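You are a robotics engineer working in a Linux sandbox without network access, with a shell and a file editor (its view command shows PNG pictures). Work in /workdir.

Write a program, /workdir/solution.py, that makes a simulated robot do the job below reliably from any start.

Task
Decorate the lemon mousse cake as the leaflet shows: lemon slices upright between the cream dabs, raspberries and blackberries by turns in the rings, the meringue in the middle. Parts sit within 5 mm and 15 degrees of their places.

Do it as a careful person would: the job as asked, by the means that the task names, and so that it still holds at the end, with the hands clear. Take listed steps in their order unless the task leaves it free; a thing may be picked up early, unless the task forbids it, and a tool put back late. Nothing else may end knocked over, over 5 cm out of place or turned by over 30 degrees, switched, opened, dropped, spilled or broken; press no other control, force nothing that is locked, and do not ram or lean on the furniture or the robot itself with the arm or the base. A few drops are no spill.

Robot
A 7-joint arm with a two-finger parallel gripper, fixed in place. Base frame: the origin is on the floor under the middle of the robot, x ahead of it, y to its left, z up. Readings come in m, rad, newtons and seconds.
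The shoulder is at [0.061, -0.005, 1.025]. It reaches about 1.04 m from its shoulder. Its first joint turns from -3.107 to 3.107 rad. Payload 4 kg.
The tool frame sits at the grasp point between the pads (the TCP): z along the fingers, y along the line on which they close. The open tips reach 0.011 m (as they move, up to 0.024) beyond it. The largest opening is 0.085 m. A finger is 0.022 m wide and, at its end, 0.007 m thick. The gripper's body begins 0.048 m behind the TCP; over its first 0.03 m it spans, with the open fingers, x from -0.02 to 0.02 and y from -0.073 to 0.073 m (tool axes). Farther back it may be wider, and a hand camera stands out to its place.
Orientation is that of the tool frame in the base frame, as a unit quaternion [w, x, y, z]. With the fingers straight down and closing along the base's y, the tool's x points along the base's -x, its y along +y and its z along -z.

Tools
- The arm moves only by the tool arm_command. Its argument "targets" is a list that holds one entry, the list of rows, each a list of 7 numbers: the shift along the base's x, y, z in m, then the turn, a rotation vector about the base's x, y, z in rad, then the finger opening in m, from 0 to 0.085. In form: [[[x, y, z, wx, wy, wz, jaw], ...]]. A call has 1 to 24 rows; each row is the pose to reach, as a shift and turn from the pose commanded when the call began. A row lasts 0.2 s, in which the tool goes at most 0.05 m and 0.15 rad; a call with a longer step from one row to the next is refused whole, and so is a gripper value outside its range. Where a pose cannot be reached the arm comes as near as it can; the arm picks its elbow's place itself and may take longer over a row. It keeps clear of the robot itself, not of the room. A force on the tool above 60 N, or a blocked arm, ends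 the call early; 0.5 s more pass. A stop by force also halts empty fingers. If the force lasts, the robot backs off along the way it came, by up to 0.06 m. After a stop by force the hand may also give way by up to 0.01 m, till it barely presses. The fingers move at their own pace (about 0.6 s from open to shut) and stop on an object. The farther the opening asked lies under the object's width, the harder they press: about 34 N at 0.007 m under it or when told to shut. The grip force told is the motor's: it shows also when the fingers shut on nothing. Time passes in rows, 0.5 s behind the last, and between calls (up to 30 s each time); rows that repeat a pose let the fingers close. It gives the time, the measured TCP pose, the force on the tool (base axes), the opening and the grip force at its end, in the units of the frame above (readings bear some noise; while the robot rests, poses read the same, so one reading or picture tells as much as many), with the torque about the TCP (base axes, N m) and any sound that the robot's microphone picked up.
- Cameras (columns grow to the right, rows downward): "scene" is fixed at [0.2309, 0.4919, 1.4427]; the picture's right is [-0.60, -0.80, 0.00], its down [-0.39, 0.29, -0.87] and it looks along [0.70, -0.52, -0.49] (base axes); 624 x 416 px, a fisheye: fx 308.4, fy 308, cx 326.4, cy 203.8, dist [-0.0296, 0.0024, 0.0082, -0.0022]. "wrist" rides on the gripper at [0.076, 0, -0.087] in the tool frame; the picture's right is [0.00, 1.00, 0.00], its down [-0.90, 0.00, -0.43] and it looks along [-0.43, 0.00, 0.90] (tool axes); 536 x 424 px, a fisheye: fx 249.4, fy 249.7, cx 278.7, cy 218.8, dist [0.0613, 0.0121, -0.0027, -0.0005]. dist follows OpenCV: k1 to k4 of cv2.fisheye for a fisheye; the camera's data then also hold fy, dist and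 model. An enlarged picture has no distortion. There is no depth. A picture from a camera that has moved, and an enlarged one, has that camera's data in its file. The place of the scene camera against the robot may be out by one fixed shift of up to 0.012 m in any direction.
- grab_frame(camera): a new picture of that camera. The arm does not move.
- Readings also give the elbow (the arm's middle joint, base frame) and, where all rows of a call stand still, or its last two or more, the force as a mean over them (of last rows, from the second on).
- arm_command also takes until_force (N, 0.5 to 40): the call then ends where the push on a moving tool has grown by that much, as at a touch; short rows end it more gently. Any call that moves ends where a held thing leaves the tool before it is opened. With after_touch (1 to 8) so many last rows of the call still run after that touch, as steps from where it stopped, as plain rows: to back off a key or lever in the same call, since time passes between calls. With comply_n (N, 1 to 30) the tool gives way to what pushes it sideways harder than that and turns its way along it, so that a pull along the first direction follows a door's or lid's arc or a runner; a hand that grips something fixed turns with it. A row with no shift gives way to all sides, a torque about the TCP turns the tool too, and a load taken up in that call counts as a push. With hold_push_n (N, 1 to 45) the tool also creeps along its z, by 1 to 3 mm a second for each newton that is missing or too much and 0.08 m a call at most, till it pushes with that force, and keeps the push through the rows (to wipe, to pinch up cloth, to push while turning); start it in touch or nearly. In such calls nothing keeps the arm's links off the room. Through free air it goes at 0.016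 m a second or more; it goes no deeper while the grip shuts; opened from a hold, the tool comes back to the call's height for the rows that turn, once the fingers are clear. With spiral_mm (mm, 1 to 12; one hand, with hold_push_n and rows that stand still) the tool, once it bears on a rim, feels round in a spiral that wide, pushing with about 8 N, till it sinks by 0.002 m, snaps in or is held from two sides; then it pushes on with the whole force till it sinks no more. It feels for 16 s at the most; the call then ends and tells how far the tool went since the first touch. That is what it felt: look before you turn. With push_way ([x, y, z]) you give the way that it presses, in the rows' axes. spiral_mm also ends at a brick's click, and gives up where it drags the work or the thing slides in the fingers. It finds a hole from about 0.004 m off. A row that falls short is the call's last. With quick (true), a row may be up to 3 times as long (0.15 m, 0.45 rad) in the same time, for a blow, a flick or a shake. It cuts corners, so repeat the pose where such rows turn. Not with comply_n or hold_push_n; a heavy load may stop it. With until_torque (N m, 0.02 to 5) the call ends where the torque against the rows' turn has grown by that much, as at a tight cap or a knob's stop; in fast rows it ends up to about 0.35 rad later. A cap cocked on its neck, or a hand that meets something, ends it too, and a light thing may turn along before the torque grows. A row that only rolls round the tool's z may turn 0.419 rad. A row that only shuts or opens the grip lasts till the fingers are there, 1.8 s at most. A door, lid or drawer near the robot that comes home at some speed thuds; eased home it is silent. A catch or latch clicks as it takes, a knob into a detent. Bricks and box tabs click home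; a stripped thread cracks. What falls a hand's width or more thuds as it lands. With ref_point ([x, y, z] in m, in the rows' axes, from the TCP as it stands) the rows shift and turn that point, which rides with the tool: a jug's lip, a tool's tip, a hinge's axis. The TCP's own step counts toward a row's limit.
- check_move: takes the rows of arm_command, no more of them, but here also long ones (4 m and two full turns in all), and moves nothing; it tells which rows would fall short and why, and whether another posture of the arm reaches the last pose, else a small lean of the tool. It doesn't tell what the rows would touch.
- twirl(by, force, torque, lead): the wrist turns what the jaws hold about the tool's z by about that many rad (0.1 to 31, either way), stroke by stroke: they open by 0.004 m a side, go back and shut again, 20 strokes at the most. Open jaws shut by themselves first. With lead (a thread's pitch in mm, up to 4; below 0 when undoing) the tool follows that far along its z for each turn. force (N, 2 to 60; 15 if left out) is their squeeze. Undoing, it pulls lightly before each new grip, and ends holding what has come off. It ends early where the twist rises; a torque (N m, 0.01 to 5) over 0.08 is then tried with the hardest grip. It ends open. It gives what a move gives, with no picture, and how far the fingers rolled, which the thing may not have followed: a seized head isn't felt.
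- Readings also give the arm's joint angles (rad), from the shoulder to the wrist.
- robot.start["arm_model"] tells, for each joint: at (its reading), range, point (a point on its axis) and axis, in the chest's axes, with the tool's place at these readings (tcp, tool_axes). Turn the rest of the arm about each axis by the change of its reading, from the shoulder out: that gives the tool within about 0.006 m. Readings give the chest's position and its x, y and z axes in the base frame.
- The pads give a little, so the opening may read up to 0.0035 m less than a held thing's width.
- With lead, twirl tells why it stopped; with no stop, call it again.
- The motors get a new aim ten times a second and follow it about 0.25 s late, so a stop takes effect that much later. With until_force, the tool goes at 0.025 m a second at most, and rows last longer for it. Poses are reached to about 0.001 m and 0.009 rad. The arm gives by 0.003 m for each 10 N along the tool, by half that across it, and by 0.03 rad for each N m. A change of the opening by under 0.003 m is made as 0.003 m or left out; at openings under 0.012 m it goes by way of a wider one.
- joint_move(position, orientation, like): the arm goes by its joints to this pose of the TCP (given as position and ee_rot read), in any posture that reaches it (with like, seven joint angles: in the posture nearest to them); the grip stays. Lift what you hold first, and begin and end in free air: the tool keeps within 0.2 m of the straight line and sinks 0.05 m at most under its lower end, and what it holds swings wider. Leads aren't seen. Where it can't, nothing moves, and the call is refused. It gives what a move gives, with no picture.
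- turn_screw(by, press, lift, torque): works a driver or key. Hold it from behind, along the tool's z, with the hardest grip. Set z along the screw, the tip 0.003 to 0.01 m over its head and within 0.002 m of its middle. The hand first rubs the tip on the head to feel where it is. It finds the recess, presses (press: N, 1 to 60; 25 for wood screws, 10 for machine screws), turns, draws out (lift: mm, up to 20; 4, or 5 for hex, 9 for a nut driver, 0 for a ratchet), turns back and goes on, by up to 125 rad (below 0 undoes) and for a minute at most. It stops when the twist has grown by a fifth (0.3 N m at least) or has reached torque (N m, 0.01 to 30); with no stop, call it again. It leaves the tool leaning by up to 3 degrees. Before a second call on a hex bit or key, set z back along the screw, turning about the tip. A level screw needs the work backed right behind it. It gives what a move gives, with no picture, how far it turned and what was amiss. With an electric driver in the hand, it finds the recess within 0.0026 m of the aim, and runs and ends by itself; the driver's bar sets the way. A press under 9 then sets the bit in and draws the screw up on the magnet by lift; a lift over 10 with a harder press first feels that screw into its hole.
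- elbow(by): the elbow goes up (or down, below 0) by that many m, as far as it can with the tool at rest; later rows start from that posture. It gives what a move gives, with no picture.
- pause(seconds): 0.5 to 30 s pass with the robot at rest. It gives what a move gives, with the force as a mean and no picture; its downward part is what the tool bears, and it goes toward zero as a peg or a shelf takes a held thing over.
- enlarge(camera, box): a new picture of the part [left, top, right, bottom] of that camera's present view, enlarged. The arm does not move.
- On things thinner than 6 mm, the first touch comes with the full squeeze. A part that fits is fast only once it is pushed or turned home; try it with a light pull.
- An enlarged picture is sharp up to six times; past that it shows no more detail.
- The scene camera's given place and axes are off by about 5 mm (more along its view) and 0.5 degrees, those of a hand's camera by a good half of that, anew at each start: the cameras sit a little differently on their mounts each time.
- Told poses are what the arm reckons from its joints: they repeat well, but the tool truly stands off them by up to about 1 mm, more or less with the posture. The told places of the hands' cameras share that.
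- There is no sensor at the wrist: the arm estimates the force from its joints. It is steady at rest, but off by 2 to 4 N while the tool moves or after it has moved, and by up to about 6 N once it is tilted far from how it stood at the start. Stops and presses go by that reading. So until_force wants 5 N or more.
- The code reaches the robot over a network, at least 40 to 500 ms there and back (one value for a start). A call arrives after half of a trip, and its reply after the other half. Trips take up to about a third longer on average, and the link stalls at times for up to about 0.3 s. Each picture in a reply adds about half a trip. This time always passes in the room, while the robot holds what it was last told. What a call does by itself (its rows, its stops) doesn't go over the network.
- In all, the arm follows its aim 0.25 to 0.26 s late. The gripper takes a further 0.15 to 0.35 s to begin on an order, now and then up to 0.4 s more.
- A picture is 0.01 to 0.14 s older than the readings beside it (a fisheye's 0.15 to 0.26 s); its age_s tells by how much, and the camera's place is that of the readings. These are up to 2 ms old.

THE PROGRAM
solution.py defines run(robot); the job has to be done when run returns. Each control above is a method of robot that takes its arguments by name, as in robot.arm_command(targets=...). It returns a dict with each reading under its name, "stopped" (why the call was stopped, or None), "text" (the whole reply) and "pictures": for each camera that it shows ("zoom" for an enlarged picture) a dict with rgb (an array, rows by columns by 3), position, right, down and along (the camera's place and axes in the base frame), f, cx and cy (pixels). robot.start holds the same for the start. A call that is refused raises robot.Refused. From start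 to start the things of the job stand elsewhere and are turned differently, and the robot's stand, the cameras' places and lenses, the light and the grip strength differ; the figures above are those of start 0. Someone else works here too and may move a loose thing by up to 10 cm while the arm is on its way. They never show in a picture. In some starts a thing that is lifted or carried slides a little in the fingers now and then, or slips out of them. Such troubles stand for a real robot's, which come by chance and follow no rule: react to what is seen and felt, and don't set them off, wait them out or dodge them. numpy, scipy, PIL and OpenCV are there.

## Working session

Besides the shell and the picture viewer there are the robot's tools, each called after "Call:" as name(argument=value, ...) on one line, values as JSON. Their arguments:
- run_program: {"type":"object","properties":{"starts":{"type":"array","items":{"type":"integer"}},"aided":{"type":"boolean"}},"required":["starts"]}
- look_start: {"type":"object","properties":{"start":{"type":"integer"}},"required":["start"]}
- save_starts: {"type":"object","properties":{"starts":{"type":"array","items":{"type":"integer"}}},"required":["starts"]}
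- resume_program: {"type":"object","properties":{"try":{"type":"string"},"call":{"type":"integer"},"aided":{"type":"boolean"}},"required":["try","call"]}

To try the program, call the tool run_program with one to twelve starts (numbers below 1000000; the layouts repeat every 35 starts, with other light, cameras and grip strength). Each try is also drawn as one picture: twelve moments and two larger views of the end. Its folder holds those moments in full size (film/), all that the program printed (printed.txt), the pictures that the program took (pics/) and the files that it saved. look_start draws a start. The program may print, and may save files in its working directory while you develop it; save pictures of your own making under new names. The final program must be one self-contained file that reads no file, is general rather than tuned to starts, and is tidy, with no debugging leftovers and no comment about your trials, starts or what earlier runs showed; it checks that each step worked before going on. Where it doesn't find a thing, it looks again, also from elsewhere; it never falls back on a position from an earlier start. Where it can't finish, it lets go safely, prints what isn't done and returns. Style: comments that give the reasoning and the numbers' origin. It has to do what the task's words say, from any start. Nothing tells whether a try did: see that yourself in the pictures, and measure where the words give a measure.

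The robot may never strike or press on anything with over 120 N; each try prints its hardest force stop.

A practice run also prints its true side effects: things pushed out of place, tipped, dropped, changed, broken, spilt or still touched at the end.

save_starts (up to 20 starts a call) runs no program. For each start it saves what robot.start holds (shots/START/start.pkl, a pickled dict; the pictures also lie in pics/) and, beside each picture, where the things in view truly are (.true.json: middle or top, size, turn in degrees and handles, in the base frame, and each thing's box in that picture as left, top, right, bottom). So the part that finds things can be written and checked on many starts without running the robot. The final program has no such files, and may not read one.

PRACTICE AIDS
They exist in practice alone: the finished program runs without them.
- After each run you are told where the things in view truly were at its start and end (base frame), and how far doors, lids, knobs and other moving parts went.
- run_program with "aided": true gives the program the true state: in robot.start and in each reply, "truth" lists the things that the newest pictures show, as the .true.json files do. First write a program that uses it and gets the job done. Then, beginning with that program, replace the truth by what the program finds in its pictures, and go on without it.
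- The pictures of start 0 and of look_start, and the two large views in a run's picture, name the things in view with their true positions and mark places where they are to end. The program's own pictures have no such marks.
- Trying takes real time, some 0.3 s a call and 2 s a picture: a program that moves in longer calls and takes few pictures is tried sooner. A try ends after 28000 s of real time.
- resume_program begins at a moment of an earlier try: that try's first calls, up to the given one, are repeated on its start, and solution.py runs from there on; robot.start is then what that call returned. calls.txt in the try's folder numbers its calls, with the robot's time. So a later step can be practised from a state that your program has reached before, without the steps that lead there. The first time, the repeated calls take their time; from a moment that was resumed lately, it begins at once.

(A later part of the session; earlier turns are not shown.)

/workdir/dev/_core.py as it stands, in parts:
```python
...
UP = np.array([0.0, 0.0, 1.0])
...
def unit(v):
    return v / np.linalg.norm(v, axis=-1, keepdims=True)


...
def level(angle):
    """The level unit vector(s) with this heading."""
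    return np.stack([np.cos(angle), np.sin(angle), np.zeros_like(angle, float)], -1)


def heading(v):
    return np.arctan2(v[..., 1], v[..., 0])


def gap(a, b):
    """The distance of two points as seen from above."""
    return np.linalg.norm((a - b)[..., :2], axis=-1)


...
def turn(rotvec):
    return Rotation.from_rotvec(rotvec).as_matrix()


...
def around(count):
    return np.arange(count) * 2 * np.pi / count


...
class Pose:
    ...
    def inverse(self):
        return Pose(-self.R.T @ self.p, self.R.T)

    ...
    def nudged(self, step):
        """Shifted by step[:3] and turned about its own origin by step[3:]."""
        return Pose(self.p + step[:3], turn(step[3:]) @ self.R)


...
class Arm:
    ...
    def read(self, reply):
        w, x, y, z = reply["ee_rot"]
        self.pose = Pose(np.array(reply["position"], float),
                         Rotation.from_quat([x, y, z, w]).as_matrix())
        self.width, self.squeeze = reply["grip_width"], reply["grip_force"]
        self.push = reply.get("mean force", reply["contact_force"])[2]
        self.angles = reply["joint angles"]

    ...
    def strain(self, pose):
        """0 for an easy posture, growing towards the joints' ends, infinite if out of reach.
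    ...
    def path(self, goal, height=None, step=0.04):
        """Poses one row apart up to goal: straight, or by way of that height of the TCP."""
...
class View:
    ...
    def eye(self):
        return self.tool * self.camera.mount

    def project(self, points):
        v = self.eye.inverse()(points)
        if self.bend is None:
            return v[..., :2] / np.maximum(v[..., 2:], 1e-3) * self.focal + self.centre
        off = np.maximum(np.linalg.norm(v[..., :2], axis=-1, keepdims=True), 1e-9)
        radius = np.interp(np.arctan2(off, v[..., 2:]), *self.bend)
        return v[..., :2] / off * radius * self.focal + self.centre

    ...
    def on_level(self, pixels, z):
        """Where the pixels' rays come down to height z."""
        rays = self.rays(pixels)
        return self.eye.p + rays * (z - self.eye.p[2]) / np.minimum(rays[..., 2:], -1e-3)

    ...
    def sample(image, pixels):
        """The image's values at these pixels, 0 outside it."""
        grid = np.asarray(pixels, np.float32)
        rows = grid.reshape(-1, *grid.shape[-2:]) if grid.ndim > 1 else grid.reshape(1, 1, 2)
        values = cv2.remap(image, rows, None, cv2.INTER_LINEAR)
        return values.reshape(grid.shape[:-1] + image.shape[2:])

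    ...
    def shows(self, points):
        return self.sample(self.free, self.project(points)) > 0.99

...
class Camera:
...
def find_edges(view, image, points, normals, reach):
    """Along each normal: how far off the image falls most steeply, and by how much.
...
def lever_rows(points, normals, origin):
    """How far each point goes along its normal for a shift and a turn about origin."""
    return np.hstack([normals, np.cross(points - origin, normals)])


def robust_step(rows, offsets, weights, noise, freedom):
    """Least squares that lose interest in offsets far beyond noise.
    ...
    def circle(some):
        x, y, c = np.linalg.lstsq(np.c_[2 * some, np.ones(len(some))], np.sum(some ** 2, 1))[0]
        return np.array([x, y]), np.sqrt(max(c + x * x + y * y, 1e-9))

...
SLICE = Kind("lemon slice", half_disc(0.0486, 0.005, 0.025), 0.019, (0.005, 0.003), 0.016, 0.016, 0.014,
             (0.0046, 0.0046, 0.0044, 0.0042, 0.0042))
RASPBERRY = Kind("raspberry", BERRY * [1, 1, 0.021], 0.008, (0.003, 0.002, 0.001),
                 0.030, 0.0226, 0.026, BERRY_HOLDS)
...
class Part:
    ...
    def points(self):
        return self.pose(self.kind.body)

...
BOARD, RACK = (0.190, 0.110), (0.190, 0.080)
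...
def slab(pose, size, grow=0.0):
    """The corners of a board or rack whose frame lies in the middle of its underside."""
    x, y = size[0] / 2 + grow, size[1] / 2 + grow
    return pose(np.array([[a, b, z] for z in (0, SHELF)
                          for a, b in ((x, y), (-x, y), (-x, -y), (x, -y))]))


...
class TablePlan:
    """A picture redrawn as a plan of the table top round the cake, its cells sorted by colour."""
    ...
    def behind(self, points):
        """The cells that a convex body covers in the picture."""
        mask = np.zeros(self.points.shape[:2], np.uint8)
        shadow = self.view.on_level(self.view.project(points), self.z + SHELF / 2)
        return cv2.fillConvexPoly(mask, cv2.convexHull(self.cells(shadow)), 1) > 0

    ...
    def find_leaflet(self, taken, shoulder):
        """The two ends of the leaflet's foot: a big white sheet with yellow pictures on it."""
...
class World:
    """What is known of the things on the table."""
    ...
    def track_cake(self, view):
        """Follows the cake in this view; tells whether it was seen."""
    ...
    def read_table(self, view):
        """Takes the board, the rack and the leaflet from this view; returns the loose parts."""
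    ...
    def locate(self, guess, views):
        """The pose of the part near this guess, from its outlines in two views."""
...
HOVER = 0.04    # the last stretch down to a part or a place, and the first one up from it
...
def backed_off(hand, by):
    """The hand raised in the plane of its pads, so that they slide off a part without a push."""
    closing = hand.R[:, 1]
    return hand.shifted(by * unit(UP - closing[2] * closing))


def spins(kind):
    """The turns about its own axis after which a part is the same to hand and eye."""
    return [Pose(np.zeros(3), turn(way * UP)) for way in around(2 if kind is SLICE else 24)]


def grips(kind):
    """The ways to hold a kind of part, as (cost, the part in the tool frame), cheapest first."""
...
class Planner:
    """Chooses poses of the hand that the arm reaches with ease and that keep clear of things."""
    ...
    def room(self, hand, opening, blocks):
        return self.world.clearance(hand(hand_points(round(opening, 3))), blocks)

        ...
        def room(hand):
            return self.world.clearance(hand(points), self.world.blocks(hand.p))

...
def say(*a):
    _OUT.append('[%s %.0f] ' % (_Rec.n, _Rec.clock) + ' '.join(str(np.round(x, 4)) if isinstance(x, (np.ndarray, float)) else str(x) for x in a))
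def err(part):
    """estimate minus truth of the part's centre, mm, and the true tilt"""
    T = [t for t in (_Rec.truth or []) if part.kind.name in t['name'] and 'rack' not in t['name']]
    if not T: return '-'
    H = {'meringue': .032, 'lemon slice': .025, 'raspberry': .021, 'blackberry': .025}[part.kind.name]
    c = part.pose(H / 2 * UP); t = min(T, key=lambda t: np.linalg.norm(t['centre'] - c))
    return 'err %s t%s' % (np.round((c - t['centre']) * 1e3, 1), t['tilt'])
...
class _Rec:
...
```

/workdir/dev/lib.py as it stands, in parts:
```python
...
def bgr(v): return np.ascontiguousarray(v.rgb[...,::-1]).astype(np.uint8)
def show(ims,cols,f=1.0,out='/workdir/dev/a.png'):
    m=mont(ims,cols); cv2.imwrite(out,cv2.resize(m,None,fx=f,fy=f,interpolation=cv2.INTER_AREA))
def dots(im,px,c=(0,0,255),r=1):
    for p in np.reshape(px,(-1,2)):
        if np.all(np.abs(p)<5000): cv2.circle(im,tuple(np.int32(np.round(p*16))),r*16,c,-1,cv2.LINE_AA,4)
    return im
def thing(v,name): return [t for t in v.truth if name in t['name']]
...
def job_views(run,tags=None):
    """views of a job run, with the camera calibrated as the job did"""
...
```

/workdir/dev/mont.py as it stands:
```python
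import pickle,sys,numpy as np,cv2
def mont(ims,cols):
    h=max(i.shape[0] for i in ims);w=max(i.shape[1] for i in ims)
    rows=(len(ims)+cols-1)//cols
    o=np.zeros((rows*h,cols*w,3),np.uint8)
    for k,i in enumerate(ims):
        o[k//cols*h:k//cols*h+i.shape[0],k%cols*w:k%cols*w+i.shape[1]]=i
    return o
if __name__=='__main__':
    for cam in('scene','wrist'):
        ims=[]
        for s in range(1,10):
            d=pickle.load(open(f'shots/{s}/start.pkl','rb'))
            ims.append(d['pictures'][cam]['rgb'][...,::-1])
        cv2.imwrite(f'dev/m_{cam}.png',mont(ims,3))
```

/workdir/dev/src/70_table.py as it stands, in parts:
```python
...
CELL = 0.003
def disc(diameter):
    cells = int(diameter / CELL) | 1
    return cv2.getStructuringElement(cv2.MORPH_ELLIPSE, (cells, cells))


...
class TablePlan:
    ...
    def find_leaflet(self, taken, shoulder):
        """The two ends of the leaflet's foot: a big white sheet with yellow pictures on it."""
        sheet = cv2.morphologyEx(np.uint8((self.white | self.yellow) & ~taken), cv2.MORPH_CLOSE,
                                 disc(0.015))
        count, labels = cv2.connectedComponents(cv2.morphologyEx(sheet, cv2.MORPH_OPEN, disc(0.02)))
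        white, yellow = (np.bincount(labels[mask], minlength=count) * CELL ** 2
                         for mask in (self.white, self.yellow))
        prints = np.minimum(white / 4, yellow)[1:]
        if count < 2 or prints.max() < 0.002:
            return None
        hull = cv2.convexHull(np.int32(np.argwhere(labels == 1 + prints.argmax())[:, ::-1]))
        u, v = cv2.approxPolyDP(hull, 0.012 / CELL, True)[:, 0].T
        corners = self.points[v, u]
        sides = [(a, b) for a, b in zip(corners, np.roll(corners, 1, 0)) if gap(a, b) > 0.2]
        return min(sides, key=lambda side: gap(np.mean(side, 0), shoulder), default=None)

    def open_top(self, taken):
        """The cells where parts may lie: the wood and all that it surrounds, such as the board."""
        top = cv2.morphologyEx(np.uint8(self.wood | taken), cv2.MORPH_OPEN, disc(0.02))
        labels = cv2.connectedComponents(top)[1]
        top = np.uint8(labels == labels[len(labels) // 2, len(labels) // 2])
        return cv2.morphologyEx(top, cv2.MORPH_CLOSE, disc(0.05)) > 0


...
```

View /workdir/dev/a.png

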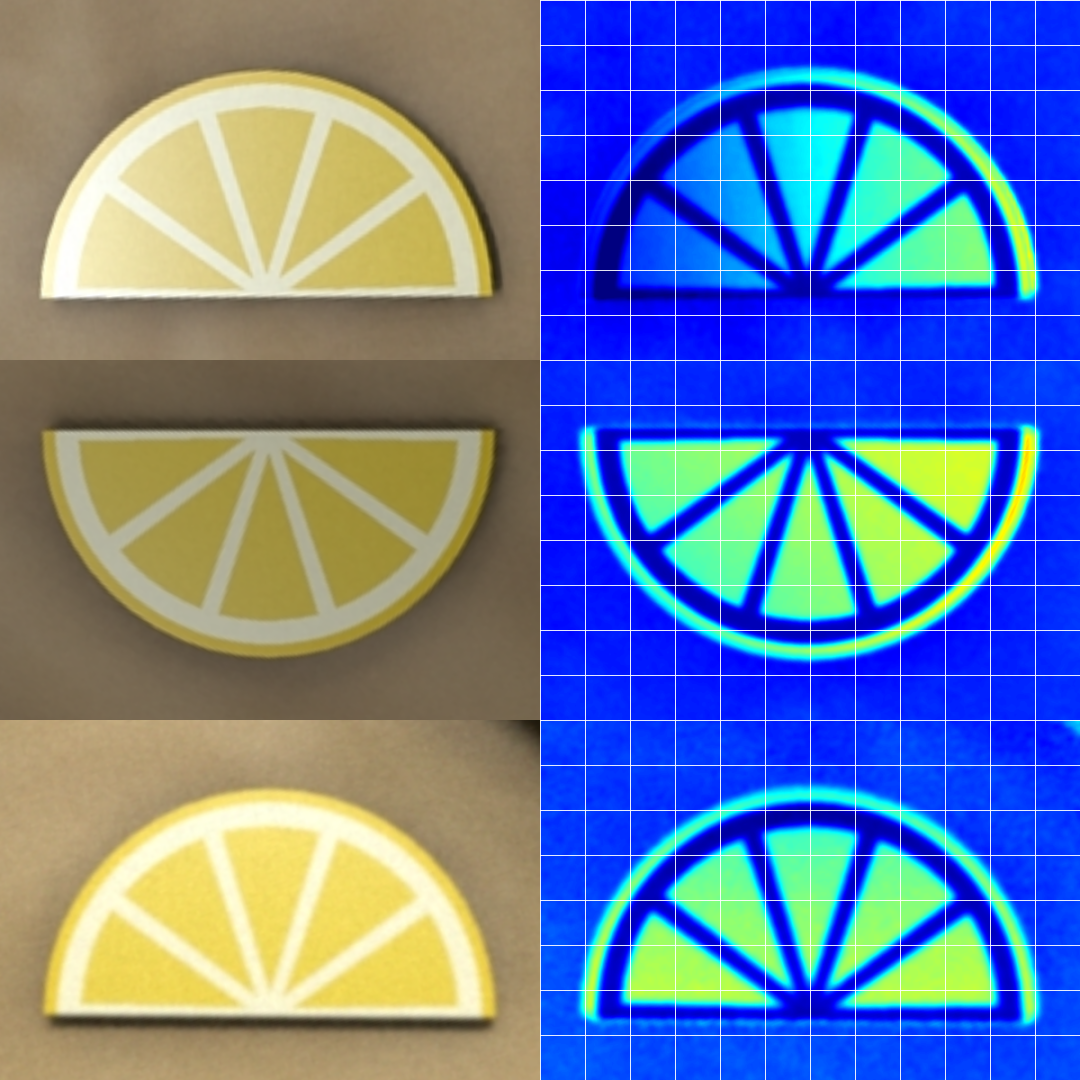

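```bash
cd /workdir/dev && cat >> lib.py <<'E'

def replay(run,n,tags=('leaflet','survey','A ','B ','hover','inspect')):
    """camera, world, planner and views of a job run as they were at call n"""
    cam,V,cake=job_views(run,tags); w=World(cake,cam.arm.shoulder); P=Planner(cam.arm,cam,w)
    S=[v for v in V if v.tag in('leaflet','survey') and v.n<=n]
    for v in S[:2]+S[-1:]:
        w.track_cake(v); w.loose,w.spots=w.read_table(v)
    return cam,w,P,V
E
python - <<'E'
from lib import *
cam,w,P,V=replay('018_start7',335)
AB=[v for v in V if v.tag[:2] in('A ','B ') and 331<v.n<=335]
g=[p for p in w.loose if p.kind is RASPBERRY][0]; part=w.locate(g,AB); print(part.pose.p,part.axis,w.board.p,heading(w.board.R[:,0]),w.leaflet)
print(w.board.inverse()(part.middle))
blocks=w.blocks(part.middle,but=part); print(blocks)
S=[v for v in V if v.tag=='survey' and v.n<=335][-1]
cam2,V2,_=job_views('018_start25',['A lemon','B lemon','hover lemon']); cam3,V3,_=job_views('018_start18',['hover rasp','A rasp'])
ims=[cv2.resize(bgr(v),(400,400)) for v in [AB[0]]+[v for v in V2 if 245<v.n<=251]+[v for v in V3 if 286<v.n<=292]]
show(ims,3)
for c,h in grips(RASPBERRY):
    for sp in spins(RASPBERRY):
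        hand=part.pose*sp*h.pose.inverse()
        if hand.R[2,2]<-0.5 and abs(hand.R[2,1])<0.42 and abs(h.pose.p[0]+0)<1 and cam.arm.strain(hand)<np.inf:
            r=P.room(hand,0.03,blocks)
            if r>-0.003: print(round(c,2),hand.R[:,2],round(cam.arm.strain(hand),2),round(r*1e3,1),cam.arm.strain(backed_off(hand,HOVER)))
E
```

```text
[ 0.8261 -0.0297  0.7507] [ 0.7498 -0.6615  0.0158] [0.7189 0.0114 0.7404] 2.35532839236698 (array([ 0.885 , -0.2945,  0.7404]), array([0.657 , 0.4495, 0.7404]))
[-0.1141 -0.0474  0.0104]
[[0.5131 0.1793 0.     0.     0.     0.1    0.8184]
 [0.5131 0.1793 0.     0.     0.     0.1165 0.7544]
 [0.5678 0.1405 5.667  0.012  0.01   0.005  0.8284]
 [0.7189 0.0114 2.3553 0.095  0.055  0.     0.7484]
 [0.8666 0.1068 1.8682 0.21   0.1    0.003  0.7804]
 [0.8762 0.1098 1.8682 0.21   0.09   0.003  0.8204]
 [0.8857 0.1127 1.8682 0.21   0.08   0.003  0.8604]
 [0.8953 0.1156 1.8682 0.21   0.07   0.003  0.9004]
 [0.9049 0.1186 1.8682 0.21   0.06   0.003  0.9404]
 [0.9144 0.1215 1.8682 0.21   0.05   0.003  0.9804]
 [0.924  0.1244 1.8682 0.21   0.04   0.003  1.0204]
 [0.7295 0.0981 0.     0.     0.     0.0098 0.768 ]
 [0.6638 0.1386 0.     0.     0.     0.0098 0.768 ]
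 [0.6531 0.0687 0.     0.     0.     0.0098 0.768 ]]
```

View /workdir/dev/a.png

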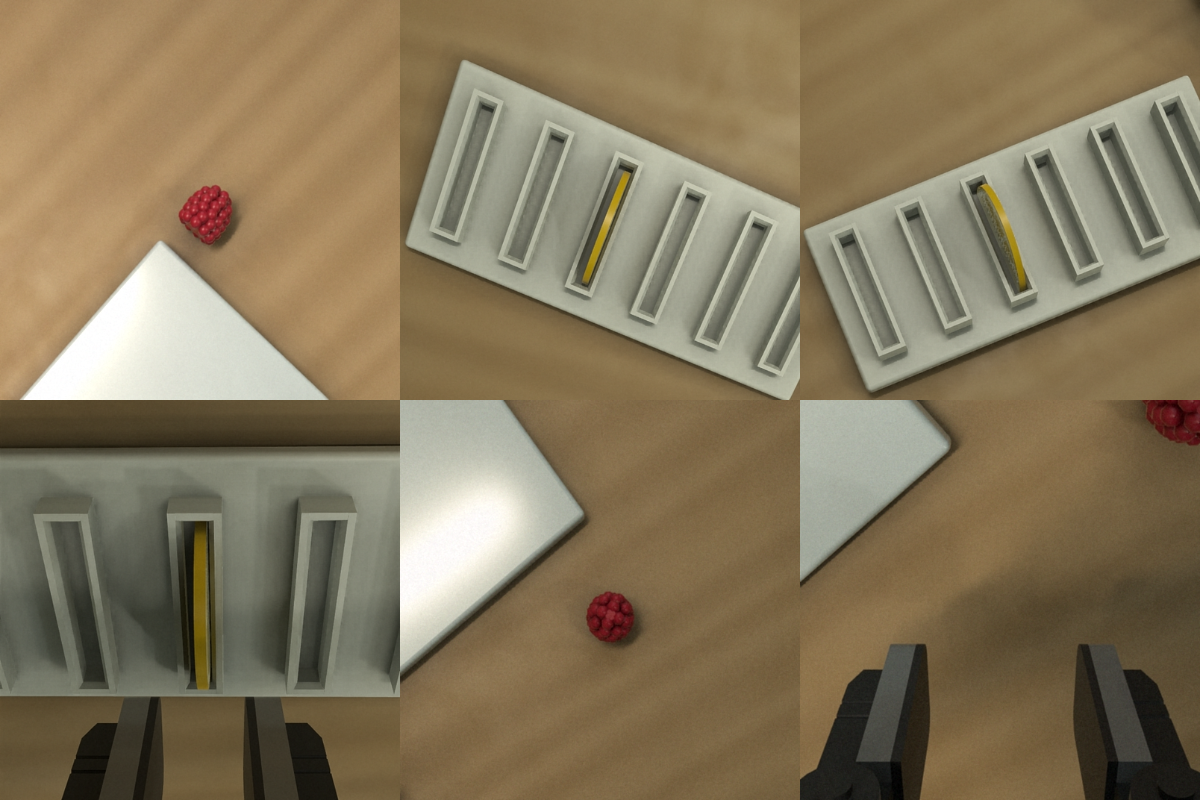

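```bash
cd /workdir/dev && python - <<'E'
from lib import *
cam,w,P,V=replay('018_start7',335)
S=[v for v in V if v.tag in('survey','leaflet') and v.n<=335]
ims=[]
for v in (S[0],S[-1]):
    im=bgr(v); plan=TablePlan(v,w.cake); lf=plan.find_leaflet(plan.cake|plan.behind(slab(w.board,BOARD,.006))|plan.behind(slab(w.rack,RACK,.006)),w.shoulder); print(lf)
    if lf: dots(im,v.project(np.linspace(*lf,40)))
    ims.append(im)
show(ims,2,1.0,'/workdir/dev/b.png')
E
```

```text
(array([ 0.8851, -0.2947,  0.7404]), array([0.6571, 0.4493, 0.7404]))
None
```

View /workdir/dev/b.png

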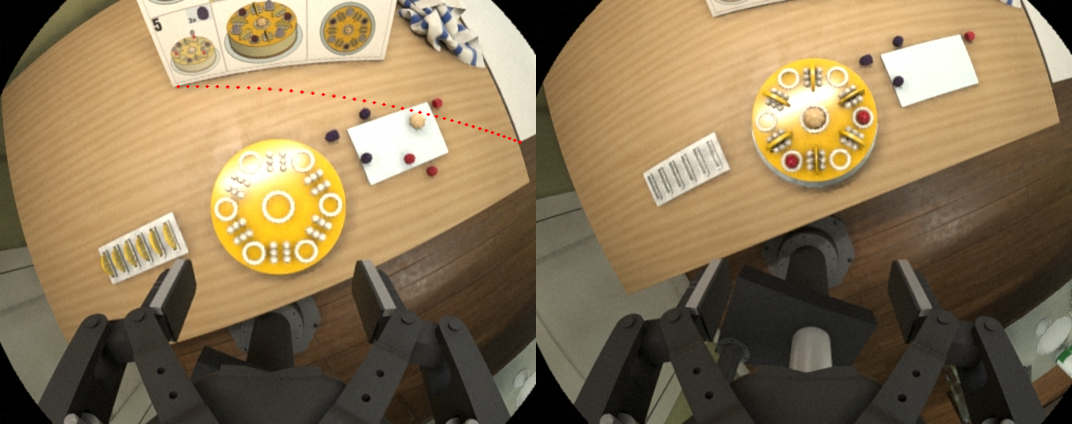

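```bash
cd /workdir/dev && python - <<'E'
p='src/70_table.py'; s=open(p).read()
a=s.index("        hull = cv2.convexHull(np.int32(np.argwhere(labels == 1"); b=s.index("    def open_top")
s=s[:a]+'''        outline = cv2.findContours(np.uint8(labels == 1 + prints.argmax()), cv2.RETR_EXTERNAL,
                                   cv2.CHAIN_APPROX_NONE)[0][0]
        u, v = cv2.approxPolyDP(outline, 0.015 / CELL, True)[:, 0].T
        corners = self.points[v, u]
        # The foot is 0.42 m long and faces the robot; other white things may adjoin the sheet.
        sides = [(a, b) for a, b in zip(corners, np.roll(corners, 1, 0))
                 if 0.25 < gap(a, b) < 0.46 and abs(unit(b - a) @ unit(a + b - 2 * shoulder)) < 0.5]
        return min(sides, key=lambda side: gap(np.mean(side, 0), self.points[220, 220]), default=None)

'''+s[b:]
open(p,'w').write(s)
E
cat > t_leaf.py <<'E'
from lib import *
from multiprocessing import Pool
def one(run):
    try: cam,V,cake=job_views(run,['leaflet','survey'])
    except Exception as e: return run+' -'
    w=World(cake,cam.arm.shoulder); out=[]
    names={t['name'] for v in V[:2] for t in v.truth}
    for v in V[:2]+V[-1:]:
        w.track_cake(v); w.leaflet=None; w.read_table(v)
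        out.append('None' if not w.leaflet else '%s len %.2f h %d'%(np.round(np.mean(w.leaflet,0)[:2],3),gap(*w.leaflet),np.degrees(heading(w.leaflet[1]-w.leaflet[0]))%180))
    T=[t for t in V[0].truth if 'leaflet' in t['name'] or 'card' in t['name']]
    return run+' '+' | '.join(out)+' '+str([(t['centre'],t['yaw']) for t in T])
with Pool(6) as p:
    for r in p.map(one,[os.path.basename(r) for r in sorted(glob.glob('/workdir/runs/01[5-8]*'))]): print(r)
E
nproc; OMP_NUM_THREADS=1 python t_leaf.py
```

```text
2
015_start0 [0.623 0.649] len 0.42 h 153 | None | None []
015_start1 [0.68  0.603] len 0.42 h 126 | None | None []
016_start10 [0.58  0.648] len 0.35 h 153 | None | None []
016_start17 [0.69  0.619] len 0.41 h 132 | None | None []
016_start2 [0.696 0.522] len 0.42 h 117 | None | None []
016_start25 [0.675 0.441] len 0.42 h 146 | None | None [([0.727, 0.517, 0.873], -34.0)]
016_start4 [0.592 0.573] len 0.31 h 127 | None | None [([0.698, 0.591, 0.873], -52.0)]
016_start9 [0.751 0.47 ] len 0.41 h 143 | None | None [([0.802, 0.549, 0.873], -37.0)]
017_start11 [0.706 0.5  ] len 0.43 h 151 | None | None []
017_start5 [0.69  0.421] len 0.42 h 136 | None | None [([0.752, 0.487, 0.873], -44.0)]
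017_start6 None | None | None [([0.684, 0.555, 0.873], -48.0)]
017_start8 -
018_start10 [0.55  0.663] len 0.40 h 153 | None | None []
018_start12 [0.674 0.528] len 0.42 h 145 | None | [0.679 0.529] len 0.42 h 147 []
018_start13 [0.751 0.482] len 0.41 h 136 | None | None [([0.819, 0.551, 0.873], -44.0)]
018_start14 [0.731 0.538] len 0.42 h 117 | None | None []
018_start15 [0.663 0.581] len 0.41 h 130 | None | None []
018_start16 [0.708 0.654] len 0.32 h 115 | None | None [([0.813, 0.65, 0.873], -63.0)]
018_start18 [0.572 0.619] len 0.40 h 120 | None | None []
018_start19 [0.637 0.716] len 0.42 h 137 | None | None []
018_start25 [0.675 0.441] len 0.42 h 146 | None | None [([0.727, 0.517, 0.873], -34.0)]
018_start3 [0.783 0.478] len 0.40 h 114 | None | None []
018_start7 [0.759 0.28 ] len 0.40 h 121 | None | None []
018_start8 None | None | None [([0.785, 0.62, 0.873], -60.0)]
```

```bash
cd /workdir/dev && python - <<'E'
from lib import *
ims=[]
for run in ('017_start6','018_start8','016_start4'):
    cam,V,cake=job_views(run,['leaflet']); v=V[0]; plan=TablePlan(v,cake)
    m=np.zeros((441,441,3),np.uint8); m[plan.white]=255; m[plan.yellow]=(0,255,255); m[plan.wood]=(40,80,130)
    ims+=[cv2.resize(bgr(v),(440,348)),cv2.resize(m[::-1],(348,348))]
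show(ims[0::2]+ims[1::2],3,0.85)
E
```

```text
(no output)
```

View /workdir/dev/a.png

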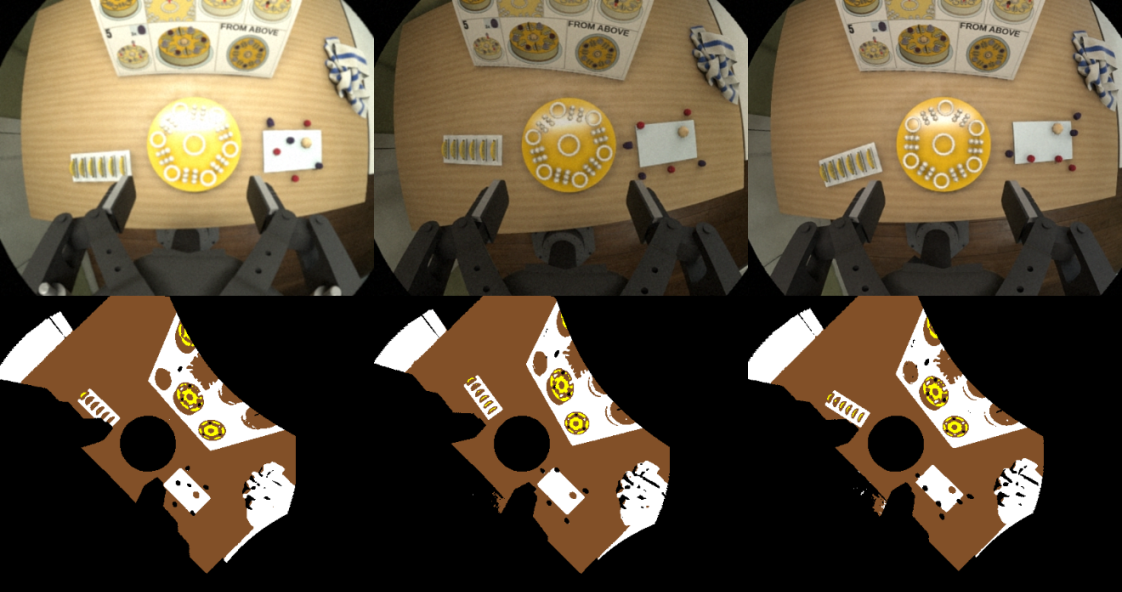

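```bash
cd /workdir/dev && python - <<'E'
p='src/70_table.py'; s=open(p).read()
s=s.replace('''        count, labels = cv2.connectedComponents(cv2.morphologyEx(sheet, cv2.MORPH_OPEN, disc(0.02)))''','''        sheet = cv2.morphologyEx(np.uint8(ndimage.binary_fill_holes(sheet)), cv2.MORPH_OPEN, disc(0.02))
        count, labels = cv2.connectedComponents(sheet)''')
open(p,'w').write(s)
E
sed -i 's/Pool(6)/Pool(2)/; s/V\[:2\]+V\[-1:\]/V[:1]/' t_leaf.py; OMP_NUM_THREADS=1 python t_leaf.py | cut -c1-50 | paste - -
cat > src/65_faces.py <<'E'
# ------------------------------------------------------------------ a slice's face

# On the glaze a slice is yellow on yellow, but its face has pale lines: five segments of flesh
# are parted by spokes 2 mm wide and bounded by pith from 21 to 23.5 mm off the foot's middle.
SEGMENT, SPOKE, PITH = np.pi / 5, 0.002, (0.0210, 0.0235)
FACE_MIDDLE = 0.011 * UP


@lru_cache
def face_borders():
    """Points on the borders of the pale lines, and the normals that point into these lines."""
    def ray(angle):
        return np.array([np.cos(angle), 0, np.sin(angle)])

    pairs = [(r * ray(a) - SPOKE / 2 * ray(a + side), ray(a + side))
             for a in SEGMENT * np.arange(1, 5) for side in (np.pi / 2, -np.pi / 2)
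             for r in np.arange(0.007, 0.020, 0.002)]
    pairs += [(r * ray(a), side * ray(a)) for r, side in zip(PITH, (1, -1))
              for a in SEGMENT * (np.arange(5)[:, None] + [0.2, 0.4, 0.6, 0.8]).ravel()]
    return tuple(map(np.array, zip(*pairs)))


def face_edges(view, part, reach):
    """The borders as found on the face that this view shows: points, normals, offsets, weights."""
    facing = unit(view.eye.p - part.middle) @ part.pose.R[:, 1]
    points, inward = face_borders()
    points = part.pose(points + [0, np.copysign(0.0025, facing), 0])
    inward = inward @ part.pose.R.T
    normals = unit(np.cross(np.cross(inward, part.pose.R[:, 1]), points - view.eye.p))
    normals *= np.sign(np.sum(normals * inward, 1))[:, None]
    offsets, fall = find_edges(view, view.yellow, points, normals, reach)
    # At under 15 degrees the lines run into one another.
    return points, normals, offsets, view.shows(points) * (fall > 0.08) * (abs(facing) > 0.26)


def fit_face(views, part, reaches=(0.0015, 0.001, 0.001, 0.0007)):
    """The slice moved onto its lines, and the share of their borders met in the best view."""
    for reach in reaches:
        points, normals, offsets, weights = map(np.concatenate, zip(
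            *(face_edges(view, part, reach) for view in views)))
        step = robust_step(lever_rows(points, normals, part.pose.p), offsets, weights, 0.0002,
                           np.array([0.003] * 3 + [0.1] * 3))
        part = Part(SLICE, part.pose.nudged(step))
    edges = [face_edges(view, part, 0.001) for view in views]
    return part, [np.mean(weights * (np.abs(offsets) < 0.0003)) for _, _, offsets, weights in edges]


@lru_cache
def face_templates():
    """The lines as they look from all sides, 1 mm to a pixel, and the slice's axes for each.

    The axes are given in a frame whose z is the line of sight.
    """
    ticks = (np.arange(102) - 50.5) * 0.0005
    grid = np.stack(np.meshgrid(ticks, ticks), -1)
    flat = turn(np.pi / 2 * level(0.0))
    axes = np.array([turn(slant * level(way)) @ turn(spin * UP) @ flat
                     for slant, ways in ((0, 1), (0.45, 4), (0.7, 6), (0.9, 9), (1.07, 12), (1.2, 14))
                     for way in around(ways) / 2 for spin in around(30)])
    templates = []
    for R in axes:
        x, z = (grid @ np.linalg.inv(R[:2, ::2]).T + FACE_MIDDLE[::2]).T.swapaxes(1, 2)
        r, off = np.hypot(x, z), (np.arctan2(z, x) / SEGMENT + 0.5) % 1 - 0.5
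        face = (r < PITH[1]) & (z > 0.003)
        pale = (r > PITH[0]) | (r * np.abs(off) * SEGMENT < SPOKE / 2)
        template = cv2.resize((pale - pale[face].mean()) * face, (51, 51), interpolation=cv2.INTER_AREA)
        templates.append(unit(cv2.GaussianBlur(template, (0, 0), 0.6).ravel()))
    return np.float32(templates), axes


def pale_lines(view, near):
    """How much less yellow each pixel is than what lies within 2 mm on both sides of it."""
    size = int(0.004 * view.scale(near)) | 1
    around_it = cv2.morphologyEx(view.yellow, cv2.MORPH_CLOSE,
                                 cv2.getStructuringElement(cv2.MORPH_ELLIPSE, (size, size)))
    return np.clip(around_it - view.yellow - 0.05, 0, 0.25) * view.free


def match_face(view, lines, near):
    """The slices that would best explain the pale lines within 15 mm of a point."""
    sight = unit(near - view.eye.p)
    right = unit(np.cross(view.eye.R[:, 1], sight))
    frame = Pose(near, np.column_stack([right, np.cross(sight, right), sight]))
    ticks = np.arange(-40, 41) * 0.001
    grid = frame(np.stack(np.meshgrid(ticks, ticks, 0), -1)[:, :, 0])
    patch = view.sample(cv2.GaussianBlur(lines, (0, 0), 0.0005 * view.scale(near)), view.project(grid))
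    templates, axes = face_templates()
    scores = np.lib.stride_tricks.sliding_window_view(patch, (51, 51)).reshape(31 * 31, -1) @ templates.T
    found = []
    for k in np.argsort(-scores.max(0))[:2]:
        middle = grid[25:-25, 25:-25].reshape(-1, 3)[scores[:, k].argmax()]
        # The picture does not tell whether the face slants away from the camera or towards it.
        for R in (axes[k], np.diag([1, 1, -1]) @ axes[k] @ np.diag([1, -1, 1])):
            R = frame.R @ R
            face = FACE_MIDDLE + [0, -np.copysign(0.0025, sight @ R[:, 1]), 0]
            found.append(Part(SLICE, Pose(middle - R @ face, R)))
    return found


def find_slices(views, centre, radius, expected=()):
    """All slices within radius of centre whose faces show; the expected ones are tried first."""
    lines = [pale_lines(view, centre) for view in views]
    found = []

    def accept(part, met):
        say('   face', part.pose.p, round(np.degrees(part.tilt)), np.array(met), err(part))  #DBG
        if max(met) < 0.45 or any(gap(part.middle, other.middle) < 0.004 for other in found):
            return False
        found.append(part)
        for view, image in zip(views, lines):
            cv2.fillConvexPoly(image, cv2.convexHull(np.int32(view.project(part.points))), 0)
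        return True

    for part in expected:
        accept(*fit_face(views, part))
    for view, image in zip(views, lines):
        scale = view.scale(centre)
        rim = view.project(centre + radius * level(around(24)))
        inside = cv2.fillConvexPoly(np.zeros_like(image), np.int32(rim), 1)
        for _ in range(6):
            _, density, _, pixel = cv2.minMaxLoc(cv2.GaussianBlur(image, (0, 0), 0.006 * scale) * inside)
            say('   density', density)  #DBG
            if density < 0.012:
                break
            guesses = match_face(view, image, view.on_level(np.array(pixel), centre[2]))
            fits = [fit_face(views, fit_face([view], guess)[0]) for guess in guesses]
            if not accept(*max(fits, key=lambda fit: sum(fit[1]))):
                cv2.circle(inside, pixel, int(0.015 * scale), 0, -1)
    return found

E
cat > t_face.py <<'E'
from lib import *
import time
for run in sys.argv[1:]:
    cam,V,cake=job_views(run,['inspect']); w=World(cake,cam.arm.shoulder)
    for a,b in list(zip(V[::2],V[1::2]))[5::3]:
        w.track_cake(b); _core._Rec.truth=b.truth; _core._OUT.clear(); t=time.time()
        F=find_slices([a,b],w.cake.p+0.01*UP,0.115)
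        print(run,b.n,len(F),'of',sum(t['centre'][2]>0.8 for t in thing(b,'lemon slice')),'%.1fs'%(time.time()-t))
        print('\n'.join(l[6:] for l in _core._OUT))
E
python t_face.py 017_start5 018_start3
```

```text
015_start0 [0.623 0.649] len 0.42 h 153 []	015_start1 [0.68  0.603] len 0.42 h 126 []
016_start10 [0.553 0.661] len 0.41 h 153 []	016_start17 [0.69  0.619] len 0.41 h 132 []
016_start2 [0.696 0.522] len 0.42 h 117 []	016_start25 [0.675 0.441] len 0.42 h 146 [([0.727,
016_start4 [0.616 0.542] len 0.39 h 127 [([0.698, 	016_start9 [0.751 0.47 ] len 0.41 h 143 [([0.802, 
017_start11 [0.706 0.5  ] len 0.43 h 151 []	017_start5 [0.69  0.421] len 0.42 h 136 [([0.752, 
017_start6 [0.62 0.49] len 0.42 h 132 [([0.684, 0.	017_start8 -
018_start10 [0.55  0.663] len 0.40 h 153 []	018_start12 [0.674 0.528] len 0.42 h 145 []
018_start13 [0.751 0.482] len 0.41 h 136 [([0.819,	018_start14 [0.731 0.538] len 0.42 h 117 []
018_start15 [0.663 0.581] len 0.41 h 130 []	018_start16 [0.73  0.612] len 0.42 h 115 [([0.813,
018_start18 [0.572 0.619] len 0.40 h 120 []	018_start19 [0.637 0.716] len 0.42 h 137 []
018_start25 [0.675 0.441] len 0.42 h 146 [([0.727,	018_start3 [0.783 0.478] len 0.40 h 114 []
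018_start7 [0.759 0.28 ] len 0.40 h 121 []	018_start8 [0.701 0.576] len 0.40 h 119 [([0.785, Traceback (most recent call last):
  File "/workdir/dev/t_face.py", line 6, in <module>
    w.track_cake(b); _core._Rec.truth=b.truth; _core._OUT.clear(); t=time.time()
                     ^^^^^
NameError: name '_core' is not defined
```

```bash
cd /workdir/dev && sed -i '1a import _core' t_face.py && python t_face.py 017_start5 018_start3
```

```text
017_start5 163 3 of 3 1.1s
   density 0.0823
   face [0.5478 0.2296 0.8236] 83 [0.9583 0.9896] err [-0.3  0.9 -0. ] t83
   density 0.0793
   face [0.4617 0.2415 0.8233] 59 [1.     0.6146] err [-0.2  0.9 -0.2] t58
   density 0.0172
   face [0.5477 0.2407 0.8426] 124 [0.2083 0.0833] err [-0.5  9.4 10.5] t83
   density 0.0139
   face [0.464  0.2419 0.8231] 79 [0.2083 0.0625] err [13.2  7.  -4.4] t58
   density 0.0093
   density 0.0698
   face [0.4758 0.3329 0.8324] 102 [0.0208 0.3542] err [-69.2  14.9 -11.3] t0
   density 0.0598
   face [0.5521 0.3076 0.83  ] 0 [0.     0.7812] err [ 0.1 -0.3  1.5] t0
   density 0.0317
   face [0.4769 0.3302 0.839 ] 114 [0.0417 0.3021] err [-76.6  10.9  -7.1] t0
   density 0.03
   face [0.4738 0.334  0.8301] 103 [0.0208 0.3125] err [-71.1  16.1 -13.7] t0
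   density 0.0273
   face [0.5615 0.2331 0.8202] 67 [0.0625 0.1562] err [ 1.6  4.5 -0. ] t83
   density 0.0148
   face [0.503  0.3096 0.8263] 85 [0.1146 0.0938] err [-61.4   0.2 -13.7] t0
017_start5 240 3 of 3 0.6s
   density 0.0821
   face [0.5477 0.2295 0.8235] 84 [1.     0.9375] err [-0.4  0.9 -0.2] t83
   density 0.0791
   face [0.4618 0.2417 0.8235] 59 [0.9896 0.6146] err [-0.1  1.  -0. ] t58
   density 0.0138
   face [0.5431 0.2373 0.8234] 63 [0.2604 0.1458] err [-10.5   9.4   4.1] t83
   density 0.0137
   face [0.4642 0.2422 0.8242] 78 [0.2396 0.0625] err [13.6  7.7 -3.2] t58
   density 0.0112
   density 0.0695
   face [0.4779 0.3304 0.8389] 165 [0.0417 0.2708] err [-72.4  19.8 -14.2] t0
   density 0.0591
   face [0.5523 0.3077 0.83  ] 0 [0.     0.8125] err [ 0.3 -0.2  1.5] t0
   density 0.0319
   face [0.4709 0.3315 0.8351] 130 [0.0417 0.2604] err [-76.7  15.  -13.9] t0
   density 0.0294
   face [0.4665 0.3315 0.8301] 104 [0.0417 0.2708] err [29.8 48.1 59.1] t0
   density 0.0267
   face [0.5619 0.2362 0.8173] 73 [0.1979 0.125 ] err [ 1.2  7.7 -4.1] t83
   density 0.0142
   face [0.4877 0.2959 0.8293] 100 [0.0521 0.0729] err [-61.7  -0.  -13.8] t0
018_start3 216 5 of 5 0.7s
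   density 0.0426
   face [0.6371 0.2869 0.8201] 1 [0.6146 0.    ] err [0.2 1.6 2.6] t0
   density 0.0418
   face [0.6575 0.3499 0.8187] 0 [0.8333 0.7708] err [ 0.5 -0.1  1.2] t0
   density 0.0328
   face [0.5272 0.3196 0.8188] 1 [0.3854 0.4792] err [-0.   0.7  1.3] t0
   density 0.0258
   face [0.6582 0.3543 0.8321] 121 [0.1042 0.1979] err [ 7.5 -4.4 -4.3] t0
   density 0.0257
   face [0.5169 0.3197 0.8301] 115 [0.0938 0.1667] err [-0.7 -5.6 -5.1] t0
   density 0.0159
   face [0.642  0.2927 0.8181] 63 [0.1667 0.0938] err [-3.3  0.2 -6.2] t0
   density 0.0563
   face [0.5732 0.2714 0.8204] 1 [0.   0.75] err [1.  0.4 2.9] t0
   density 0.0419
   face [0.6123 0.3965 0.8217] 3 [0.     0.5625] err [ 1.2 -2.   4.2] t0
   density 0.0217
   face [0.6567 0.3488 0.8157] 66 [0.1042 0.1667] err [-11.    2.7  -9.1] t0
   density 0.0217
   face [0.617  0.3984 0.8148] 43 [0.0521 0.1562] err [-2.2  1.5 -6. ] t0
   density 0.0175
   face [0.5611 0.2814 0.8174] 66 [0.     0.1458] err [-14.6  -0.4  -7.6] t0
   density 0.017
   face [0.5346 0.3273 0.8064] 37 [0.1146 0.125 ] err [ 15.1   8.5 -13.6] t0
018_start3 330 6 of 6 0.7s
   density 0.0493
   face [0.5456 0.3827 0.8183] 1 [0.5938 0.    ] err [ 0.4 -0.4  0.8] t0
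   density 0.0428
   face [0.6575 0.3499 0.8192] 0 [0.8229 0.7917] err [ 0.4 -0.1  1.7] t0
   density 0.0427
   face [0.637  0.2864 0.8201] 1 [0.6146 0.    ] err [0.1 1.2 2.6] t0
   density 0.032
   face [0.5272 0.3196 0.8193] 1 [0.375 0.5  ] err [-0.   0.6  1.8] t0
   density 0.0264
   face [0.6608 0.3401 0.8191] 18 [0.1458 0.0938] err [ 6.9 -7.5  1. ] t0
   density 0.0235
   face [0.5344 0.3264 0.8145] 49 [0.1354 0.0521] err [ 4.6 -1.7 -7.3] t0
   density 0.0542
   face [0.5732 0.2714 0.8209] 1 [0.     0.7083] err [1.1 0.4 3.4] t0
   density 0.0416
   face [0.6121 0.3966 0.822 ] 3 [0.     0.5417] err [ 1.  -1.8  4.5] t0
   density 0.0226
   face [0.6475 0.3396 0.8169] 73 [0.125  0.1354] err [-12.6   1.2  -9.5] t0
   density 0.0194
   face [0.6157 0.3956 0.8142] 56 [0.125  0.1771] err [-4.8  0.7 -8.8] t0
   density 0.0164
   face [0.5419 0.3275 0.8154] 58 [0.0625 0.1979] err [ 4.6 10.8 -8. ] t0
   density 0.0164
   face [0.5719 0.2654 0.8314] 111 [0.     0.1458] err [-5.6  4.6 -3.1] t0
018_start3 471 6 of 6 0.7s
   density 0.046
   face [0.5462 0.3836 0.8189] 2 [0.5938 0.    ] err [1.  0.4 1.4] t0
   density 0.0435
   face [0.6369 0.2866 0.8197] 1 [0.6146 0.    ] err [-0.1  1.4  2.2] t0
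   density 0.0425
   face [0.6574 0.35   0.8188] 0 [0.8333 0.8021] err [ 0.3 -0.   1.3] t0
   density 0.0322
   face [0.5302 0.324  0.8237] 3 [0.4167 0.1042] err [2.6 4.6 6.2] t0
   density 0.0283
   face [0.527  0.3196 0.8187] 1 [0.375  0.4688] err [-0.2  0.7  1.2] t0
   density 0.0262
   face [0.6569 0.3544 0.8344] 124 [0.1146 0.1354] err [ 5.4 -4.5 -2.5] t0
   density 0.053
   face [0.5731 0.2713 0.8207] 1 [0.     0.7083] err [1.  0.3 3.2] t0
   density 0.0401
   face [0.6122 0.3964 0.822 ] 3 [0.     0.5521] err [ 1.1 -2.   4.5] t0
   density 0.0211
   face [0.6552 0.3483 0.8155] 59 [0.1458 0.1875] err [-11.9   2.   -8.2] t0
   density 0.0201
   face [0.6144 0.3899 0.8153] 61 [0.0833 0.1667] err [-6.3 -4.1 -8.6] t0
   density 0.0182
   face [0.5414 0.3277 0.8148] 57 [0.0521 0.1875] err [ 4.2 11.1 -8.3] t0
   density 0.017
   face [0.5679 0.2792 0.8194] 105 [0.0104 0.1562] err [-13.8   0.9 -13.9] t0
```

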